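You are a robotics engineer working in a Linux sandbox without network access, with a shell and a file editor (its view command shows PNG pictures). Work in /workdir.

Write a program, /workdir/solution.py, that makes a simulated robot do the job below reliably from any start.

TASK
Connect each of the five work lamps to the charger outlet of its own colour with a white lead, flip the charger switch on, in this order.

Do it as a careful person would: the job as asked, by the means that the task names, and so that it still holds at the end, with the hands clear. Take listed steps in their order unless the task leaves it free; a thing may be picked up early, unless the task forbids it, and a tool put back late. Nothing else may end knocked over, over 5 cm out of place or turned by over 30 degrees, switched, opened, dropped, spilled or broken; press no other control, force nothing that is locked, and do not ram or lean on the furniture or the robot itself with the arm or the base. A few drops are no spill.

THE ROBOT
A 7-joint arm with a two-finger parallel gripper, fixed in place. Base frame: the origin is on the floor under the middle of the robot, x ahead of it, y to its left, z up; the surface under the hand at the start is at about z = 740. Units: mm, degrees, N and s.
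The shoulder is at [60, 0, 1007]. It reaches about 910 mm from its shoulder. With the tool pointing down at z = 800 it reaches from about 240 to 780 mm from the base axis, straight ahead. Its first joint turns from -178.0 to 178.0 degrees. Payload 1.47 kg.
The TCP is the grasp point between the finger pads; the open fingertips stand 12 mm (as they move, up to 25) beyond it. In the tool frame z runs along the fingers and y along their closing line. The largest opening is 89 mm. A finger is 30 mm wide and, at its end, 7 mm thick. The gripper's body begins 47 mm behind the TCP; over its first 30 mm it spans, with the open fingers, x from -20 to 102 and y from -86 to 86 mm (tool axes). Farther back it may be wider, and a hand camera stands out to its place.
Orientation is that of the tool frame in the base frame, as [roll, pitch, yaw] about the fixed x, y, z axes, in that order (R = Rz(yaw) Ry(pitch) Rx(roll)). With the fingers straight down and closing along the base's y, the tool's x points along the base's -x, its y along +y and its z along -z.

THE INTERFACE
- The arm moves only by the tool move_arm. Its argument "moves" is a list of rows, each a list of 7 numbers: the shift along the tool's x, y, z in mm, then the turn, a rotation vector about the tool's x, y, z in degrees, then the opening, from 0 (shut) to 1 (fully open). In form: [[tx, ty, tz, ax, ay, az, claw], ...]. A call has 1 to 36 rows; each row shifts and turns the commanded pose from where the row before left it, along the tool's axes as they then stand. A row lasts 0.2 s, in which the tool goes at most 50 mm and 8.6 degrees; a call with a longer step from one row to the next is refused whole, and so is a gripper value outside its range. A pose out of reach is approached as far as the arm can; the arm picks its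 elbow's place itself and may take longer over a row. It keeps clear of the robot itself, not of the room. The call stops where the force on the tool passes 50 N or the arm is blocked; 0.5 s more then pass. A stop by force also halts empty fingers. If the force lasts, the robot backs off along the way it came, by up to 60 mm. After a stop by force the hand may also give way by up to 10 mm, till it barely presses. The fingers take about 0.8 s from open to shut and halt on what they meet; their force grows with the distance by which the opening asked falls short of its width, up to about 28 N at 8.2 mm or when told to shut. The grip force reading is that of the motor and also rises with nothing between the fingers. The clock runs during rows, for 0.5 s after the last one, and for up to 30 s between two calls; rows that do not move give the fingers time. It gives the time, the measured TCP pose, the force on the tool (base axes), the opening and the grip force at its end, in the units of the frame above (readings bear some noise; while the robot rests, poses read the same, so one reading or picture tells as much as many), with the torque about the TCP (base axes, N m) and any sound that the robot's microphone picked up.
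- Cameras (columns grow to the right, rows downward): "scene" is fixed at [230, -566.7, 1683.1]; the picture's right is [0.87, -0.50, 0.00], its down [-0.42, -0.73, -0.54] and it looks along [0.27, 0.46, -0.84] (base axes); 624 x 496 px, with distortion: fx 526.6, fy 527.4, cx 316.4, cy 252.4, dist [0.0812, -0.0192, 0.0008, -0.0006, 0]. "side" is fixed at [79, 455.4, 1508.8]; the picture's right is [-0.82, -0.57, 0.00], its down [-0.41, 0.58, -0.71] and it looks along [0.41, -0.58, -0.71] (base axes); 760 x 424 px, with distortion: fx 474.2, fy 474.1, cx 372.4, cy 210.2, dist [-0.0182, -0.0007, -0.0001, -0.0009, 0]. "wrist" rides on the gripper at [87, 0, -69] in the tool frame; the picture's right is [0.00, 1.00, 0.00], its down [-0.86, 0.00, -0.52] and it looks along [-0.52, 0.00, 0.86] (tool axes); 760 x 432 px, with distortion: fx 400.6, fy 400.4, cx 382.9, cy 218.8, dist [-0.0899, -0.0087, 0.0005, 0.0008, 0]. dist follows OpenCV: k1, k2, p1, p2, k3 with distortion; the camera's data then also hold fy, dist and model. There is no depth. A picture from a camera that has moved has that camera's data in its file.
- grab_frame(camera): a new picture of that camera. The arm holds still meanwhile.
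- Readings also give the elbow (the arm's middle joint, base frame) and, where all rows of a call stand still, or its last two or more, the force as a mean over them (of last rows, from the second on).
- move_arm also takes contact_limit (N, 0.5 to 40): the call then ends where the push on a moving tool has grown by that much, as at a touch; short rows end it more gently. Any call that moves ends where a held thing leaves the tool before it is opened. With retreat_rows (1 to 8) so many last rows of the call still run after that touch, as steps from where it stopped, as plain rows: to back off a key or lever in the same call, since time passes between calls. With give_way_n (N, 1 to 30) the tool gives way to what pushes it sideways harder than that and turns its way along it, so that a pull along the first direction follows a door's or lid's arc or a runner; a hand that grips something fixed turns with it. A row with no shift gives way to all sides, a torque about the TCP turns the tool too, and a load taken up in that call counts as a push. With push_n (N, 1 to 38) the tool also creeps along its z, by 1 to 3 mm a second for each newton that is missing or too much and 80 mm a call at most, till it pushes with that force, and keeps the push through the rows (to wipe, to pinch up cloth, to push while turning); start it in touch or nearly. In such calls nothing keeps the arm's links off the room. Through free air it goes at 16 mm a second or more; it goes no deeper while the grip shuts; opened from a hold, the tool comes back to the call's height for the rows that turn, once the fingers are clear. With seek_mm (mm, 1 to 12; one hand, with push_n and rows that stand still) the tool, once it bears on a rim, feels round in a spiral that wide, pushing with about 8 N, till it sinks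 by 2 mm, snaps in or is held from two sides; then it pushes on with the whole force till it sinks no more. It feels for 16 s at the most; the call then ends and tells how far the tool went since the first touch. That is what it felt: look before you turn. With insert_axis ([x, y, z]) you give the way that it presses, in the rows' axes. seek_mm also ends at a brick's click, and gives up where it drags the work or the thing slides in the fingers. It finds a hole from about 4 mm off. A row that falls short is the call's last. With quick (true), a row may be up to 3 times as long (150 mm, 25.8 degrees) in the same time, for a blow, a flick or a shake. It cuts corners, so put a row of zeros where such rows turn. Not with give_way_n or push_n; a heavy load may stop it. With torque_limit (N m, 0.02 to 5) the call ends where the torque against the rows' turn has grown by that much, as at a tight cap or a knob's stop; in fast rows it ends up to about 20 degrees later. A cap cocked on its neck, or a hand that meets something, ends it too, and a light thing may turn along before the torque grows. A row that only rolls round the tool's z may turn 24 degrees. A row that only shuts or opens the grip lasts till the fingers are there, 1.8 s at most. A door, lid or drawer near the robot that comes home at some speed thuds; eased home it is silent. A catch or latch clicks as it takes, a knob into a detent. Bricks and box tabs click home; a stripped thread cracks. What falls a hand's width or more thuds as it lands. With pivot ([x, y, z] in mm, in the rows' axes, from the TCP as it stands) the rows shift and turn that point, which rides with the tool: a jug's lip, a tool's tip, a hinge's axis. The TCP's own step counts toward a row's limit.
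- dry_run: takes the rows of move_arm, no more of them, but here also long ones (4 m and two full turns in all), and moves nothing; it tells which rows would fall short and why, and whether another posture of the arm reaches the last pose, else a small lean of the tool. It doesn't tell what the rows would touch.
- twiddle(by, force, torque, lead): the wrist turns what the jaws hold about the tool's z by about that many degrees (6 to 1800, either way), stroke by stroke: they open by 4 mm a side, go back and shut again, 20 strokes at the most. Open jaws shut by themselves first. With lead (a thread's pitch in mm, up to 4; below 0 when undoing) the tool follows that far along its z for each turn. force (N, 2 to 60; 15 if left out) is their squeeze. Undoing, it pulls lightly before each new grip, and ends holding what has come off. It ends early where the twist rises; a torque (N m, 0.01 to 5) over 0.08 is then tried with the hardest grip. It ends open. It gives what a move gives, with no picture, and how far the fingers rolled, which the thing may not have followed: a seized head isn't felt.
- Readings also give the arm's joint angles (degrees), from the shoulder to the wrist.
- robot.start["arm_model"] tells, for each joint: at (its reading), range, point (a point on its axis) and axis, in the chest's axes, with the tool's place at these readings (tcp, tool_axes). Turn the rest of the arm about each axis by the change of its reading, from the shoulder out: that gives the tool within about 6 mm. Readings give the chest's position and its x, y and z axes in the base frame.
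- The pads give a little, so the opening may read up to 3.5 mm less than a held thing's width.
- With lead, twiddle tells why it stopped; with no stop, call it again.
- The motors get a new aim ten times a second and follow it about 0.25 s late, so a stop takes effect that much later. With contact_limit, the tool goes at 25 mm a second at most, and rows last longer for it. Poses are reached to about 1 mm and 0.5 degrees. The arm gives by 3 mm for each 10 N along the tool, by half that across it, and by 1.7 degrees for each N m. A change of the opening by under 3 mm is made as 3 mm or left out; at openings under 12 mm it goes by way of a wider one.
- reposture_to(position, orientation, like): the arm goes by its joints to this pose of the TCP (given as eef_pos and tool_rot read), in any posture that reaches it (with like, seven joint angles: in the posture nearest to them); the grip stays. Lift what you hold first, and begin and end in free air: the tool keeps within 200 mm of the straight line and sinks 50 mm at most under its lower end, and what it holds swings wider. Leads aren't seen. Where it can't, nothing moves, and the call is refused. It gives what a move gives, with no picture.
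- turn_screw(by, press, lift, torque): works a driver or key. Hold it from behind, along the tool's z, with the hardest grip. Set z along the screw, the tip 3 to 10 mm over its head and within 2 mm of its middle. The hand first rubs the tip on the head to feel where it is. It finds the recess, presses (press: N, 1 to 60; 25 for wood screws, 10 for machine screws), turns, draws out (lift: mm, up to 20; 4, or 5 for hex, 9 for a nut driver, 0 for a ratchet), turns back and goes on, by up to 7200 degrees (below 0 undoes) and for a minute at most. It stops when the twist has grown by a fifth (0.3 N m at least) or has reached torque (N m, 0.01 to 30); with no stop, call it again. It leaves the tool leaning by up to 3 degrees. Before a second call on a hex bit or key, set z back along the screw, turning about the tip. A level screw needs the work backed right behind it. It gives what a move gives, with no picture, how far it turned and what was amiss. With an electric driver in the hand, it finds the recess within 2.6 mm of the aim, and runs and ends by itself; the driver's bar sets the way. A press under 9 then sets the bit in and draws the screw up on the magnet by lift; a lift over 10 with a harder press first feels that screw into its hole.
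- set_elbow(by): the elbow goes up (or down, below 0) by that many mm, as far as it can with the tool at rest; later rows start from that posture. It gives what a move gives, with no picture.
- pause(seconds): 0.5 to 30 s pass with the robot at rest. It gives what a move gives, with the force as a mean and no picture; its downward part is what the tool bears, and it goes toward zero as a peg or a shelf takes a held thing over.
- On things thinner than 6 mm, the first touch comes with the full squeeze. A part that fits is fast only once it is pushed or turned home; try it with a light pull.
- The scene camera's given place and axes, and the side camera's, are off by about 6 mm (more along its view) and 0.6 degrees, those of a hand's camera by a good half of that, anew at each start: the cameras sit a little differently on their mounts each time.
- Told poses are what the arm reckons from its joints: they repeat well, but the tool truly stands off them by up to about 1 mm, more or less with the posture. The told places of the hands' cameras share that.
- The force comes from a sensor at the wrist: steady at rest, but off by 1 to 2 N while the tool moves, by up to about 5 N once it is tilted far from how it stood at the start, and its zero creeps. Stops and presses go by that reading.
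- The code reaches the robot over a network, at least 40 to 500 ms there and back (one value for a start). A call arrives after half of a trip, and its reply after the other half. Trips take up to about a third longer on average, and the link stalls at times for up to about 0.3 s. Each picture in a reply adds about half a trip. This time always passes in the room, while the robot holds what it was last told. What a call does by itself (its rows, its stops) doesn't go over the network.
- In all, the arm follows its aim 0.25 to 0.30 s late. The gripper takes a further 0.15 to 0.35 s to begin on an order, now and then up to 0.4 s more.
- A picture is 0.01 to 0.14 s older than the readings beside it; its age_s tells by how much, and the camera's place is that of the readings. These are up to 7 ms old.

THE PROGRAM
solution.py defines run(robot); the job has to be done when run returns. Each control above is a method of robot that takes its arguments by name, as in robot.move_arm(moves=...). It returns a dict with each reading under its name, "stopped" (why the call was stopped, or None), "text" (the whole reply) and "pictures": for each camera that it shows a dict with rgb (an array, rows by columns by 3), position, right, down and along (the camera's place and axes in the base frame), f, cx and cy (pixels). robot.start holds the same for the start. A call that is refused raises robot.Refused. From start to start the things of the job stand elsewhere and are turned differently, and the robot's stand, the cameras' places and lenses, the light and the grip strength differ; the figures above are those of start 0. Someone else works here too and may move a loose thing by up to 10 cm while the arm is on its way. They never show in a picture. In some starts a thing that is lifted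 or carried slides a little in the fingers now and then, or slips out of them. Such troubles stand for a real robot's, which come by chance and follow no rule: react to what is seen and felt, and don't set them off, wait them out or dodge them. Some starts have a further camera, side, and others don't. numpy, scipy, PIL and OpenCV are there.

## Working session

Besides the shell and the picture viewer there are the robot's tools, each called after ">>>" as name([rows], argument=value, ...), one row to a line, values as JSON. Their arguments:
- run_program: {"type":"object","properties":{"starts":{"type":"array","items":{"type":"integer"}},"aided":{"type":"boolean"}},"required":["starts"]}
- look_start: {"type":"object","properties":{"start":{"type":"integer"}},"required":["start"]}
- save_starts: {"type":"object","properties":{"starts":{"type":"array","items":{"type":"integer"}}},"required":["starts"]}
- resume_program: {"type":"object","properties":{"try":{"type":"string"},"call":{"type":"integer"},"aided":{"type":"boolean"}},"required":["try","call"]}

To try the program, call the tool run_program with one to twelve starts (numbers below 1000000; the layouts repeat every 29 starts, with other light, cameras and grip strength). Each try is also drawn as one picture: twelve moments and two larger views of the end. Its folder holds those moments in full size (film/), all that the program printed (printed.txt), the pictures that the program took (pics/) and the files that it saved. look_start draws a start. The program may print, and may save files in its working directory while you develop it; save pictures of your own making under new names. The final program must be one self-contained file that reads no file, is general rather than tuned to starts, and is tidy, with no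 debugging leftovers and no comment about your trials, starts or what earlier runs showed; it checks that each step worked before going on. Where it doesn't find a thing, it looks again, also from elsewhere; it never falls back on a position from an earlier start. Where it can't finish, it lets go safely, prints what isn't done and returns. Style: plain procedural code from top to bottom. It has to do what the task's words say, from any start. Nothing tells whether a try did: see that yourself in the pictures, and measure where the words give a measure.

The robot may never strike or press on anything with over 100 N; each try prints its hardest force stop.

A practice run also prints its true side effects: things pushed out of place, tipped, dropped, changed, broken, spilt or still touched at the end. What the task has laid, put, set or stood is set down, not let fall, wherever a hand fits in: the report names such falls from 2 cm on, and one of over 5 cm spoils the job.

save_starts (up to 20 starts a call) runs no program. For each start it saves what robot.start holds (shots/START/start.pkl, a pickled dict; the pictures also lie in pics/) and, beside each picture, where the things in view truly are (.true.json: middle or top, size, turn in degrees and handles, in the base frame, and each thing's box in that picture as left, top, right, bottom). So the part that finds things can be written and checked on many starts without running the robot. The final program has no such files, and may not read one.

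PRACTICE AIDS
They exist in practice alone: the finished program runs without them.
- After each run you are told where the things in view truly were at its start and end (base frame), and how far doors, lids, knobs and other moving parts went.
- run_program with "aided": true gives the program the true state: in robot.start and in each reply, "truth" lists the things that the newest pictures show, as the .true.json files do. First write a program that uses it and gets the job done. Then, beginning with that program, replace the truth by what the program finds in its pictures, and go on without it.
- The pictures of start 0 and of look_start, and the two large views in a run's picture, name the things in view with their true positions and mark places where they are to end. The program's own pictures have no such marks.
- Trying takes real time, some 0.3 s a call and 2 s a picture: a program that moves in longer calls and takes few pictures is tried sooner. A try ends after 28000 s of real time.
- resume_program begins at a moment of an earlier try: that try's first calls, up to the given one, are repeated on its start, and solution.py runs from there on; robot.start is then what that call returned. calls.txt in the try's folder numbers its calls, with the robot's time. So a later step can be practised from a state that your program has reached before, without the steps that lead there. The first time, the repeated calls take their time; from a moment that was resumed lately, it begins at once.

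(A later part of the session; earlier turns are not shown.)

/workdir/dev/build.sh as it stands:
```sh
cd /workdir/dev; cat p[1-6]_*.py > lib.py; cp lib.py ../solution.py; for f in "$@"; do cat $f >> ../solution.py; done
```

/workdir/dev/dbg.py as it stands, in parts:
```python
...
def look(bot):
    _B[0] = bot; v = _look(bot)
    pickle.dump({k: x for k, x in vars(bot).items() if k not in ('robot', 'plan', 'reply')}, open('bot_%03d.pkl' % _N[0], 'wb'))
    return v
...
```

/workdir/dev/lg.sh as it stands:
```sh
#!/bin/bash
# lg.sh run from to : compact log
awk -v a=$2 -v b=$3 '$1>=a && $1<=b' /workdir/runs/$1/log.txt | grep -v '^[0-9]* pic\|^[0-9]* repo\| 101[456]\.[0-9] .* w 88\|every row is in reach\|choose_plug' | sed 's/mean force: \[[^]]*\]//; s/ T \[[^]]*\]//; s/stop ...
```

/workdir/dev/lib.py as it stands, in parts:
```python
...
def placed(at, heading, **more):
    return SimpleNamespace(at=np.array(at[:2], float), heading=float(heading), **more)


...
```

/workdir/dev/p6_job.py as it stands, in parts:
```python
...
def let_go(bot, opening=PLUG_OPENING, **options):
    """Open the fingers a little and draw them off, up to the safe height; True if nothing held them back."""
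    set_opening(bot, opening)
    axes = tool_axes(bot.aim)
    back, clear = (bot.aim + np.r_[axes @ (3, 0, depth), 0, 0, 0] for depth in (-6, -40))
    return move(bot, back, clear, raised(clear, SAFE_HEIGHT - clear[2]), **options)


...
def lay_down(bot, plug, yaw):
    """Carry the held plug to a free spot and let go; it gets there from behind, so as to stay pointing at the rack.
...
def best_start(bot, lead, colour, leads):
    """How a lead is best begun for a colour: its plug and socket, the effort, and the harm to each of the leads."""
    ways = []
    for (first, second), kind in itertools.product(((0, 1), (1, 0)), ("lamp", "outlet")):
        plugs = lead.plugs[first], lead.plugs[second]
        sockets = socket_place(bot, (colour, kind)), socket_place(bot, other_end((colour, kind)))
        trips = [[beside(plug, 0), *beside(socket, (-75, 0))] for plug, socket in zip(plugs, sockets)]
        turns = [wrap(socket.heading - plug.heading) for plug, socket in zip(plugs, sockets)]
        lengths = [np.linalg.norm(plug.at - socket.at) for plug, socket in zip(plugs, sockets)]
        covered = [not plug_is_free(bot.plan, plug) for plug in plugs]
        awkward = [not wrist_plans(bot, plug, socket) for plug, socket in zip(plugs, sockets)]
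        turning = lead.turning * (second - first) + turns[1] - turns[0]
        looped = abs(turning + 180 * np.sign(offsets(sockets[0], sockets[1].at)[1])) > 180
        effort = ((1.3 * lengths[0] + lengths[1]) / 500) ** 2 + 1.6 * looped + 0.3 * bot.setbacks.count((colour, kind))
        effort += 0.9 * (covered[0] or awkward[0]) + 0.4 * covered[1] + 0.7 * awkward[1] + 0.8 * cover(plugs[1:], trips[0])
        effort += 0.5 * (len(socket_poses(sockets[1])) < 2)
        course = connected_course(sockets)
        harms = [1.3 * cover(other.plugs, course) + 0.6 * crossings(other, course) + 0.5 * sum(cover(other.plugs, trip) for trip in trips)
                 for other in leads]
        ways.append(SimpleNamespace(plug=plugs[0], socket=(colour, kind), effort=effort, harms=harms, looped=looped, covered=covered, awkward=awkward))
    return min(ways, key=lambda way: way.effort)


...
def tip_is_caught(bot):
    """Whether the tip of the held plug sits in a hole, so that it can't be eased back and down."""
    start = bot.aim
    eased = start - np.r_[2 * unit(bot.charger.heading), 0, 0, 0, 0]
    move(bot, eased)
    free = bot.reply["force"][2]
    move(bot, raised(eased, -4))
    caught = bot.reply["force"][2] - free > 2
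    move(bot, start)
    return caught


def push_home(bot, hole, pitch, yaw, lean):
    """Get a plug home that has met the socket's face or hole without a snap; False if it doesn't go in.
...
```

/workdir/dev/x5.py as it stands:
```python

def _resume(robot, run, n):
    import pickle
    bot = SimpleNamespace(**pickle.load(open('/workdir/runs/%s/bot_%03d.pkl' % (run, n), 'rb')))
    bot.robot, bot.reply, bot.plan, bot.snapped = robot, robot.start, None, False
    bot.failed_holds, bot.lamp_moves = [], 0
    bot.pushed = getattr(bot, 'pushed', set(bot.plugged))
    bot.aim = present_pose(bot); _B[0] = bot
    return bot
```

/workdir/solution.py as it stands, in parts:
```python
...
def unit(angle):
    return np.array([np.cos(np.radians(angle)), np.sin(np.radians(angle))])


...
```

```bash
cd /workdir; bash dev/lg.sh 016_start96 34 44 250; echo; bash dev/lg.sh 022_start140 160 171 250; echo; bash dev/lg.sh 014_start13 124 133 250; sed -n '36,40p' runs/016_start96/calls.txt | cut -c1-150;  sed -n '163,167p' runs/022_start140/calls.txt | cut -c1-150
```

```text
34 move 18 {'contact_limit': 7} t66 [611.1 230.7 796.1 180.3 0.2 -0.1] F [0.0, -0.2, -0.5] w 12.1 j3 21 j7 -147 e 1207 
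35 move 2 {'contact_limit': 7} t67 [628.9 230.8 796.3 180.3 0.2 -0.1] F [0.1, 0.2, -0.6] w 12.1 j3 21 j7 -148 e 1196 
36 find_hole [. <675.1 231.1 h0.1>] -> <673.8 231.4 h0.1 s0.95>
36 measure_held_plug -> [[-29. 0. 20.4] 0.0]
37 move 3 t69 [643.3 231.6 796.1 180.3 0.2 -0.1] F [0.0, 0.3, -0.5] w 12.1 j3 20 j7 -149 e 1185 
38 move 8 {'contact_limit': 22} t71 [653.7 231.3 796.8 180.2 0.5 0.1] F [-1.3, -0.6, 1.4] w 12.1 j3 20 j7 -149 e 1176 stopped in row 7: limit
39 move 5 {'push_n': 30} t88 [653.7 230.8 806.7 180.6 1.1 -1.4] F [-6.1, 2.9, -5.3] w 12.1 j3 22 j7 -151 e 1179 | the tool went since the first touch: [0.0, -0.5, 10.0]
40 move 5 t90 [628.6 228.3 810. 180.1 0.7 -1.1] F [-0.1, 0.3, -4.5] w 12.1 j3 23 j7 -149 e 1201 
40 push_home [[yellow lamp] [-29. 0. 20.4] 180.1 -0.0] -> False
41 move 19 {'contact_limit': 7} t92 [617.8 225.2 817.8 180.3 -0. -1.1] F [-0.5, 1.5, -4.8] w 12.1 j3 23 j7 -149 e 1213 stopped in row 3: limit
42 move 3 {'contact_limit': 4} t93 [618.1 225.1 815.5 180.3 -0. -1.2] F [3.4, 3.7, -7.7] w 12.1 j3 23 j7 -149 e 1212 stopped in row 1: limit
43 move 2 t95 [618.1 225.2 816. 180.4 0.1 -1.4] F [-1.1, 1.1, 0.2] w 21.9 j3 23 j7 -149 e 1212 
44 move 6 {'contact_limit': 6} t102 [615.1 223.6 956.8 180.4 -0. -1.4] F [0.0, 0.3, -0.6] w 21.9 j3 27 j7 -152 e 1245 
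44 lay_down [<571.0 65.1 h-91.5 s0.94> 180.1] -> None
44 plug_in [<571.0 65.1 h-91.5 s0.94> [yellow lamp]] -> False

160 move 2 t384 [501.5 86. 766.8 75. -0. -0.2] F [-0.2, 0.3, -0.1] w 11.9 j3 0 j7 -64 e 1272 
160 take -> 11.9
161 move 20 {'contact_limit': 7} t396 [612.3 229.1 796.5 179.8 -0. 0.1] F [0.1, 0.1, -0.2] w 11.9 j3 19 j7 -148 e 1209 
162 move 2 {'contact_limit': 7} t398 [630.1 229.1 796.7 179.8 -0. 0.1] F [0.0, 0.3, -0.2] w 11.9 j3 18 j7 -149 e 1197 
163 find_hole [. <676.8 229.8 h-0.0>] -> <672.3 230.2 h-0.0 s0.63>
163 measure_held_plug -> [[-28.5 0. 22.2] 5.8]
164 move 3 t400 [639.1 230.1 794.8 179.8 -5.7 0.1] F [0.0, 0.2, -0.2] w 11.9 j3 17 j7 -146 e 1203 
165 move 9 {'contact_limit': 22} t402 [649.6 230. 794.4 179.8 -5. 0.3] F [0.2, -0.5, -0.1] w 11.9 j3 17 j7 -147 e 1194 stopped in row 7: limit
165 sunk_in [[-28.5 0. 22.2]] -> False
166 move 5 {'push_n': 30} t420 [650.6 230.9 796.5 179.9 -4.6 0.3] F [-5.7, -2.3, -5.4] w 11.9 j3 18 j7 -147 e 1194 | the tool went since the first touch: [0.2, 0.3, 2.4]
166 sunk_in [[-28.5 0. 22.2]] -> False
167 move 5 t422 [624.8 232.1 801.4 179.8 -5.4 -0.1] F [0.0, -0.2, -5.5] w 11.9 j3 19 j7 -145 e 1213 
167 push_home [[-28.5 0. 22.2] 5.8] -> False
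167 insert [[yellow lamp] [-29.5 -0. 20.8] 180.0 -0.0] -> False
168 move 20 {'contact_limit': 7} t426 [615.3 210.1 820.2 180.6 -5.8 -0.3] F [-1.5, 2.0, -4.0] w 11.9 j3 20 j7 -148 e 1231 stopped in row 4: limit
169 move 3 {'contact_limit': 4} t427 [617.1 210.5 812.4 180.5 -5.8 -0.2] F [-0.3, 2.4, -4.3] w 11.9 j3 20 j7 -147 e 1228 stopped in row 1: limit
170 move 2 t429 [617.7 209.1 812.7 180. -5.4 -0.1] F [-0.1, 0.1, -0.1] w 22.1 j3 20 j7 -147 e 1227 
171 move 6 {'contact_limit': 6} t436 [611.1 208.7 955.1 180. -5.4 -0.1] F [-0.1, 0.2, -0.1] w 22.1 j3 24 j7 -151 e 1263 
171 lay_down [<501.8 78.3 h-105.0 s0.96> 180.0] -> None
171 plug_in [<501.8 78.3 h-105.0 s0.96> [yellow lamp]] -> False

124 move 2 t265 [ 404.9 -235.5 766.2 -58.5 -0.1 0. ] F [-0.1, -0.2, 0.0] w 11.9 j3 0 j7 24 e 1281 
124 take -> 11.9
125 move 22 {'contact_limit': 7} t277 [ 612. -164.2 796. -179.6 -0.1 -0.1] F [0.0, -0.3, -0.3] w 11.9 j3 -10 j7 158 e 1226 
126 move 2 {'contact_limit': 7} t279 [ 630.1 -164.5 795.6 -179.6 -0.1 -0.1] F [0.1, -0.5, -0.2] w 11.9 j3 -10 j7 158 e 1215 
127 find_hole [. <675.7 -164.6 h0.1>] -> <675.6 -164.4 h0.1 s0.89>
127 measure_held_plug -> [[-23.5 0. 8.4] -21.8]
128 move 4 t282 [ 651.2 -164.7 786.5 -179.9 6. -0.2] F [-0.2, -0.1, -0.3] w 11.9 j3 -10 j7 161 e 1179 
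129 move 8 {'contact_limit': 22} t284 [ 652. -165.7 783.8 -180.2 7.7 -0.4] F [-0.9, -0.1, -0.1] w 11.9 j3 -11 j7 161 e 1171 stopped in row 5: limit
130 move 5 {'push_n': 20} t301 [ 651.9 -171. 779.7 -180.5 8.2 -0.7] F [-9.5, -1.9, 2.4] w 11.9 j3 -12 j7 160 e 1166 | the tool went since the first touch: [-0.1, -5.0, -3.6]
131 move 5 {'push_n': 32} t318 [ 652. -176. 776.6 -179.7 8.2 -3.8] F [-9.2, -1.6, 2.4] w 11.9 j3 -11 j7 157 e 1159 | the tool went since the first touch: [0.1, -5.5, -2.9]
132 move 4 t320 [ 626.7 -172.9 777. -179.2 7.7 -4. ] F [0.1, -0.3, 0.1] w 11.9 j3 -11 j7 155 e 1184 
132 push_home [[purple outlet] [-28.6 -0. 20.2] -179.9 0.0] -> False
133 move 9 {'contact_limit': 7} t326 [ 536.7 -163.4 812.8 -179.2 -0. 0.1] F [0.3, -0.3, 0.0] w 11.9 j3 -15 j7 155 e 1266 
36 67.3 s grab_frame
37 68.8 s move_arm
38 70.8 s move_arm
39 88.1 s move_arm
40 89.8 s move_arm
163 398.0 s grab_frame
164 400.0 s move_arm
165 402.4 s move_arm
166 420.1 s move_arm
167 422.1 s move_arm
```

```bash
cd /workdir/dev; sed -i 's/, looped=looped, covered=covered, awkward=awkward))/))/' p6_job.py; cat > x6.py <<'EOF'

def _run(robot):
    x = robot.start['eef_pos']
    if abs(x[0] - 653.7) < 1: run_, n, hole, pitch, yaw = '016_start96', 36, (675.1, 231.4), 0.0, 180.1
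    elif abs(x[0] - 649.6) < 1: run_, n, hole, pitch, yaw = '022_start140', 163, (676.8, 230.2), 5.8, 180.0
    else: run_, n, hole, pitch, yaw = '014_start13', 127, (675.7, -164.4), 0.0, -179.9
    bot = _resume(robot, run_, n)
    bot.opening = 0.0
    ok = push_home(bot, placed(hole, 0.0), pitch, yaw, 0.0)
    if ok: let_go(bot)
    else: lay_down(bot, None, yaw) if False else None
    look(bot)
EOF
bash build.sh dbg.py x5.py x6.py
```

```text
(no output)
```

>>> resume_program(try="016_start96", call=38)

```text
start 96: the program ran to its end; ended at 85 s after 10 calls; force stops 0; side effects: none; picture: runs/023_start96/film.png
truly, at the start (base frame, mm): charging lead middle [404.0, 123.0, 742.0]; charging plug middle [368.0, 0.0, 746.0], turned -112.0 degrees; charging plug middle [412.0, -5.0, 746.0], turned -84.0 degrees; charging lead middle [552.0, 191.0, 742.0]; charging plug middle [527.0, 65.0, 746.0], turned -107.0 degrees; charging plug middle [571.0, 63.0, 746.0], turned -79.0 degrees; charging lead middle [504.0, -155.0, 742.0]; charging plug middle [446.0, -37.0, 746.0], turned 103.0 degrees; charging plug middle [489.0, -33.0, 746.0], turned -143.0 degrees; charging lead middle [401.0, -346.0, 742.0]; charging plug middle [437.0, -222.0, 746.0], turned -108.0 degrees; charging plug middle [477.0, -242.0, 746.0], turned -126.0 degrees; charging lead middle [587.0, -503.0, 742.0]; charging plug middle [570.0, -375.0, 746.0], turned -84.0 degrees; charging plug middle [614.0, -377.0, 746.0], turned -103.0 degrees; charger switch middle [739.0, -176.0, 818.0], slid to 0.0 (shut 0.0, open 14.0)
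truly, at the end (base frame, mm): charging lead middle [404.0, 123.0, 742.0]; charging plug middle [368.0, 0.0, 746.0], turned -112.0 degrees; charging plug middle [412.0, -5.0, 746.0], turned -84.0 degrees; charging lead middle [544.0, 231.0, 748.0]; charging plug middle [527.0, 68.0, 746.0], turned 78.0 degrees; charging plug middle [662.0, 231.0, 776.0], turned -178.0 degrees; charging lead middle [504.0, -155.0, 742.0]; charging plug middle [446.0, -37.0, 746.0], turned 103.0 degrees; charging plug middle [489.0, -33.0, 746.0], turned -143.0 degrees; charging lead middle [401.0, -346.0, 742.0]; charging plug middle [437.0, -222.0, 746.0], turned -108.0 degrees; charging plug middle [477.0, -242.0, 746.0], turned -126.0 degrees; charging lead middle [587.0, -503.0, 742.0]; charging plug middle [570.0, -375.0, 746.0], turned -84.0 degrees; charging plug middle [614.0, -377.0, 746.0], turned -103.0 degrees; charger switch middle [739.0, -176.0, 818.0], slid to 0.0 (shut 0.0, open 14.0)
truly, parts that move: charger switch slides from 0 (shut) to 14 (open) mm: 0 at the start, 0 to 0 on the way, 0 at the end
 real 104s r-157/72 o-201/-378 y-69/231 b-25/152 p-113/-298
```

```bash
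cd /workdir; cut -c1-260 runs/023_start96/log.txt
```

```text
1 move 2  t72 [652.5 230.9 796.5 180.2  -0.2   0. ] F [2.7, -0.1, -0.7] T [0.0, -0.13, 0.01] w 12.1 j3 20 j7 -149 e 1180 
2 move 2  t73 [652.4 231.  796.4 180.1  -0.5   0. ] F [-1.5, -2.1, 5.9] T [-0.02, -0.2, -0.05] w 12.1 j3 20 j7 -149 e 1180 
3 move 2  t74 [652.6 231.  796.6 180.2  -0.    0.1] F [-2.7, -1.2, 1.7] T [-0.07, -0.06, -0.03] w 12.1 j3 20 j7 -149 e 1179 
3    tip_is_caught [] -> True
4 move 2  t76 [653.7 231.5 796.7 180.2  -0.    0.1] F [0.0, 0.0, -0.3] T [0.0, 0.0, 0.0] w 21.9 j3 20 j7 -149 e 1178 mean force: [-0.92, -0.44, 0.32]
5 move 2  t77 [651.3 231.6 795.7 180.2  -0.5  -0.1] F [-0.2, 0.4, -0.4] T [-0.07, -0.03, 0.0] w 21.9 j3 20 j7 -149 e 1181 
6 move 2  t78 [651.3 231.4 795.7 180.2  -0.5  -0.1] F [-0.3, 0.1, -0.4] T [-0.08, 0.0, 0.0] w 12.1 j3 20 j7 -149 e 1181 mean force: [-0.23, 0.28, -0.41]
7 move 16 {'contact_limit': 32} t81 [655.9 231.3 795.1 180.1   0.3   0.2] F [-4.0, -1.2, 0.5] T [-0.07, 0.03, 0.0] w 12.1 j3 20 j7 -149 e 1174 heard: snap | stopped in row 11: limit
7    push_home [<675.1 231.4 h0.0> 0.0 180.1 0.0] -> True
8 move 2  t83 [656.  231.3 795.2 180.    0.3   0.2] F [-0.3, 0.4, -0.4] T [-0.06, -0.04, 0.0] w 21.9 j3 20 j7 -149 e 1174 mean force: [-0.55, 0.38, -0.44]
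9 move 6  t85 [652.6 231.4 956.3 180.1  -0.6  -0.1] F [-0.3, 0.1, -0.5] T [-0.02, -0.05, 0.0] w 21.9 j3 24 j7 -151 e 1217 
10 pic
```

>>> resume_program(try="022_start140", call=165)

```text
start 140: the program ran to its end; ended at 420 s after 10 calls; force stops 0; side effects: none; picture: runs/024_start140/film.png
truly, at the start (base frame, mm): charging lead middle [514.0, 199.0, 743.0]; charging plug middle [464.0, 75.0, 746.0], turned 12.0 degrees; charging plug middle [500.0, 78.0, 746.0], turned -75.0 degrees; charging lead middle [543.0, 208.0, 744.0]; charging plug middle [566.0, 80.0, 746.0], turned 12.0 degrees; charging plug middle [607.0, 97.0, 746.0], turned 5.0 degrees; charging lead middle [508.0, -175.0, 742.0]; charging plug middle [462.0, -58.0, 746.0], turned -52.0 degrees; charging plug middle [504.0, -45.0, 746.0], turned 116.0 degrees; charging lead middle [461.0, -389.0, 742.0]; charging plug middle [415.0, -269.0, 746.0], turned -70.0 degrees; charging plug middle [458.0, -260.0, 746.0], turned -89.0 degrees; charging lead middle [569.0, -387.0, 742.0]; charging plug middle [546.0, -261.0, 746.0], turned -102.0 degrees; charging plug middle [590.0, -260.0, 746.0], turned -100.0 degrees; charger switch middle [739.0, -176.0, 818.0], slid to 0.0 (shut 0.0, open 14.0)
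truly, at the end (base frame, mm): charging lead middle [532.0, 219.0, 749.0]; charging plug middle [464.0, 75.0, 746.0], turned 84.0 degrees; charging plug middle [662.0, 231.0, 775.0], turned -178.0 degrees; charging lead middle [543.0, 208.0, 744.0]; charging plug middle [566.0, 80.0, 746.0], turned 54.0 degrees; charging plug middle [607.0, 97.0, 746.0], turned -13.0 degrees; charging lead middle [508.0, -175.0, 742.0]; charging plug middle [462.0, -58.0, 746.0], turned 99.0 degrees; charging plug middle [504.0, -45.0, 746.0], turned 116.0 degrees; charging lead middle [475.0, -435.0, 743.0]; charging plug middle [415.0, -269.0, 746.0], turned 136.0 degrees; charging plug middle [536.0, -375.0, 747.0], turned -68.0 degrees; charging lead middle [544.0, -210.0, 755.0]; charging plug middle [661.0, -115.0, 775.0], turned 2.0 degrees; charging plug middle [663.0, -300.0, 776.0], turned 60.0 degrees; charger switch middle [739.0, -176.0, 818.0], slid to 0.0 (shut 0.0, open 14.0)
truly, parts that move: charger switch slides from 0 (shut) to 14 (open) mm: 0 at the start, 0 to 0 on the way, 0 at the end
 real 71s r-159/70 o-203/-379 y-71/230 b-27/150 p-115/-299
```

```bash
cd /workdir; cut -c1-260 runs/024_start140/log.txt
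```

```text
1 move 2  t404 [647.6 229.4 793.9 179.8  -5.8   0. ] F [1.5, 0.6, -3.1] T [-0.07, 0.15, 0.04] w 11.9 j3 17 j7 -146 e 1198 
2 move 2  t405 [647.4 229.7 793.8 179.7  -6.    0. ] F [-2.6, -1.9, 3.8] T [-0.08, 0.12, -0.06] w 11.9 j3 17 j7 -146 e 1198 
3 move 2  t407 [647.6 230.1 794.1 179.7  -5.6   0.1] F [-3.5, -1.7, -0.4] T [-0.05, 0.14, -0.06] w 11.9 j3 17 j7 -146 e 1197 
3    tip_is_caught [] -> True
4 move 2  t408 [649.7 229.7 795.2 180.   -5.9   0. ] F [0.0, 0.0, -0.1] T [0.01, -0.01, 0.0] w 22.1 j3 17 j7 -147 e 1197 mean force: [-1.1, -0.36, -0.15]
5 move 2  t410 [652.2 230.1 797.8 180.2  -0.9  -0.4] F [-0.1, 0.1, -0.1] T [-0.02, -0.03, 0.01] w 22.1 j3 19 j7 -150 e 1184 
6 move 2  t412 [653.  230.2 797.6 180.1  -0.9  -0.4] F [-0.3, -0.2, 0.0] T [-0.04, 0.01, 0.01] w 11.9 j3 18 j7 -150 e 1183 mean force: [-0.18, -0.13, 0.04]
7 move 16 {'contact_limit': 32} t415 [658.3 230.9 798.  180.    0.2  -0.2] F [-4.4, -0.7, 2.2] T [-0.03, 0.09, -0.07] w 11.9 j3 19 j7 -150 e 1175 heard: snap | stopped in row 11: limit
7    push_home [<676.8 230.2 h0.0> 5.8 180.0 0.0] -> True
8 move 2  t417 [658.3 230.9 798.1 180.    0.2  -0.2] F [0.0, 0.0, -0.2] T [-0.01, -0.02, 0.0] w 22.1 j3 19 j7 -150 e 1176 mean force: [-0.22, -0.03, -0.08]
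9 move 6  t419 [653.8 230.1 955.  180.   -0.8  -0.5] F [0.1, 0.1, -0.2] T [-0.01, 0.01, 0.0] w 22.1 j3 22 j7 -152 e 1218 
10 pic
```

>>> resume_program(try="014_start13", call=129)

```text
start 13: the program ran to its end; ended at 311 s after 9 calls; force stops 0; side effects: ch lead3 a is still touched; picture: runs/025_start13/film.png
truly, at the start (base frame, mm): charging lead middle [438.0, 55.0, 743.0]; charging plug middle [360.0, -45.0, 746.0], turned -34.0 degrees; charging plug middle [398.0, -69.0, 746.0], turned -12.0 degrees; charging lead middle [483.0, 129.0, 743.0]; charging plug middle [471.0, 2.0, 747.0], turned -86.0 degrees; charging plug middle [515.0, 5.0, 746.0], turned -72.0 degrees; charging lead middle [608.0, -162.0, 742.0]; charging plug middle [592.0, -42.0, 746.0], turned -110.0 degrees; charging plug middle [635.0, -33.0, 746.0], turned 85.0 degrees; charging lead middle [489.0, -328.0, 742.0]; charging plug middle [403.0, -232.0, 746.0], turned -49.0 degrees; charging plug middle [440.0, -209.0, 746.0], turned -68.0 degrees; charging lead middle [623.0, -495.0, 742.0]; charging plug middle [573.0, -376.0, 746.0], turned -69.0 degrees; charging plug middle [616.0, -366.0, 746.0], turned -87.0 degrees; charger switch middle [739.0, -226.0, 818.0], slid to 0.0 (shut 0.0, open 14.0)
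truly, at the end (base frame, mm): charging lead middle [438.0, 55.0, 743.0]; charging plug middle [360.0, -45.0, 746.0], turned -34.0 degrees; charging plug middle [398.0, -69.0, 746.0], turned -12.0 degrees; charging lead middle [483.0, 129.0, 743.0]; charging plug middle [471.0, 2.0, 747.0], turned -86.0 degrees; charging plug middle [515.0, 5.0, 746.0], turned -72.0 degrees; charging lead middle [608.0, -162.0, 742.0]; charging plug middle [592.0, -42.0, 746.0], turned -110.0 degrees; charging plug middle [635.0, -33.0, 746.0], turned 85.0 degrees; charging lead middle [528.0, -270.0, 752.0]; charging plug middle [627.0, -168.0, 759.0], turned -173.0 degrees; charging plug middle [659.0, -349.0, 776.0], turned -31.0 degrees; charging lead middle [547.0, -357.0, 753.0]; charging plug middle [662.0, -253.0, 776.0], turned -17.0 degrees; charging plug middle [662.0, -430.0, 776.0], turned -88.0 degrees; charger switch middle [739.0, -226.0, 818.0], slid to 0.0 (shut 0.0, open 14.0)
truly, parts that move: charger switch slides from 0 (shut) to 14 (open) mm: 0 at the start, 0 to 0 on the way, 0 at the end
 real 151s r-209/22 o-253/-429 y-121/181 b-77/101 p-165/-348
```

```bash
cd /workdir; cut -c1-260 runs/025_start13/log.txt; bash dev/build.sh dbg.py
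```

```text
1 move 2  t285 [ 650.4 -165.1  783.8 -180.2    7.7   -0.4] F [0.1, -0.5, -0.1] T [0.07, 0.0, 0.0] w 11.9 j3 -11 j7 161 e 1173 
2 move 2  t286 [ 650.3 -165.2  779.6 -180.2    7.7   -0.4] F [0.0, -0.6, -0.1] T [0.1, 0.0, 0.0] w 11.9 j3 -11 j7 161 e 1171 
3 move 2  t287 [ 651.8 -165.8  783.1 -180.2    7.7   -0.4] F [-1.4, -0.2, 0.0] T [0.06, 0.06, 0.0] w 11.9 j3 -11 j7 161 e 1171 
3    tip_is_caught [] -> False
4 move 5 {'push_n': 24} t305 [ 652.  -169.1  779.7 -180.2    8.1    0.7] F [-8.5, 0.3, 1.5] T [0.05, 0.16, 0.01] w 11.9 j3 -12 j7 161 e 1167 mean force: [-7.98, -0.16, 0.18] | the tool went since the first touch: [0.1, -3.3, -3.5]
5 move 2  t306 [ 651.8 -168.9  779.9 -180.3    7.8    0.9] F [-3.6, -0.7, -0.6] T [0.06, 0.1, -0.02] w 11.9 j3 -12 j7 162 e 1169 
6 move 2  t307 [ 651.8 -168.8  777.1 -180.3    7.7    1. ] F [-5.2, -0.3, 1.3] T [0.03, 0.06, 0.0] w 11.9 j3 -12 j7 161 e 1168 
7 move 2  t308 [ 652.  -168.8  777.4 -180.4    8.2    0.9] F [-6.3, -0.8, -1.4] T [0.06, 0.18, -0.01] w 11.9 j3 -12 j7 162 e 1167 
7    tip_is_caught [] -> False
8 move 5  t310 [ 626.  -167.3  780.4 -180.2    7.4    0.9] F [-0.1, -0.4, -0.1] T [0.06, -0.02, 0.0] w 11.9 j3 -13 j7 161 e 1192 
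8    push_home [<675.7 -164.4 h0.0> 0.0 -179.9 0.0] -> False
9 pic
```

```bash
cd /workdir/dev; python3 - <<'EOF'
s=open('p6_job.py').read()
old='''    start = bot.aim
    eased = start - np.r_[2 * unit(bot.charger.heading), 0, 0, 0, 0]
'''
new='''    start, inwards = bot.aim, unit(bot.charger.heading)
    push = max(-inwards @ bot.reply["force"][:2], 0.0)
    eased = start - np.r_[(2 + 0.35 * push) * inwards, 0, 0, 0, 0]
'''
assert old in s
open('p6_job.py','w').write(s.replace(old,new))
EOF
bash build.sh dbg.py; python3 -c "import ast;ast.parse(open('/workdir/solution.py').read())"
```

```text
(no output)
```

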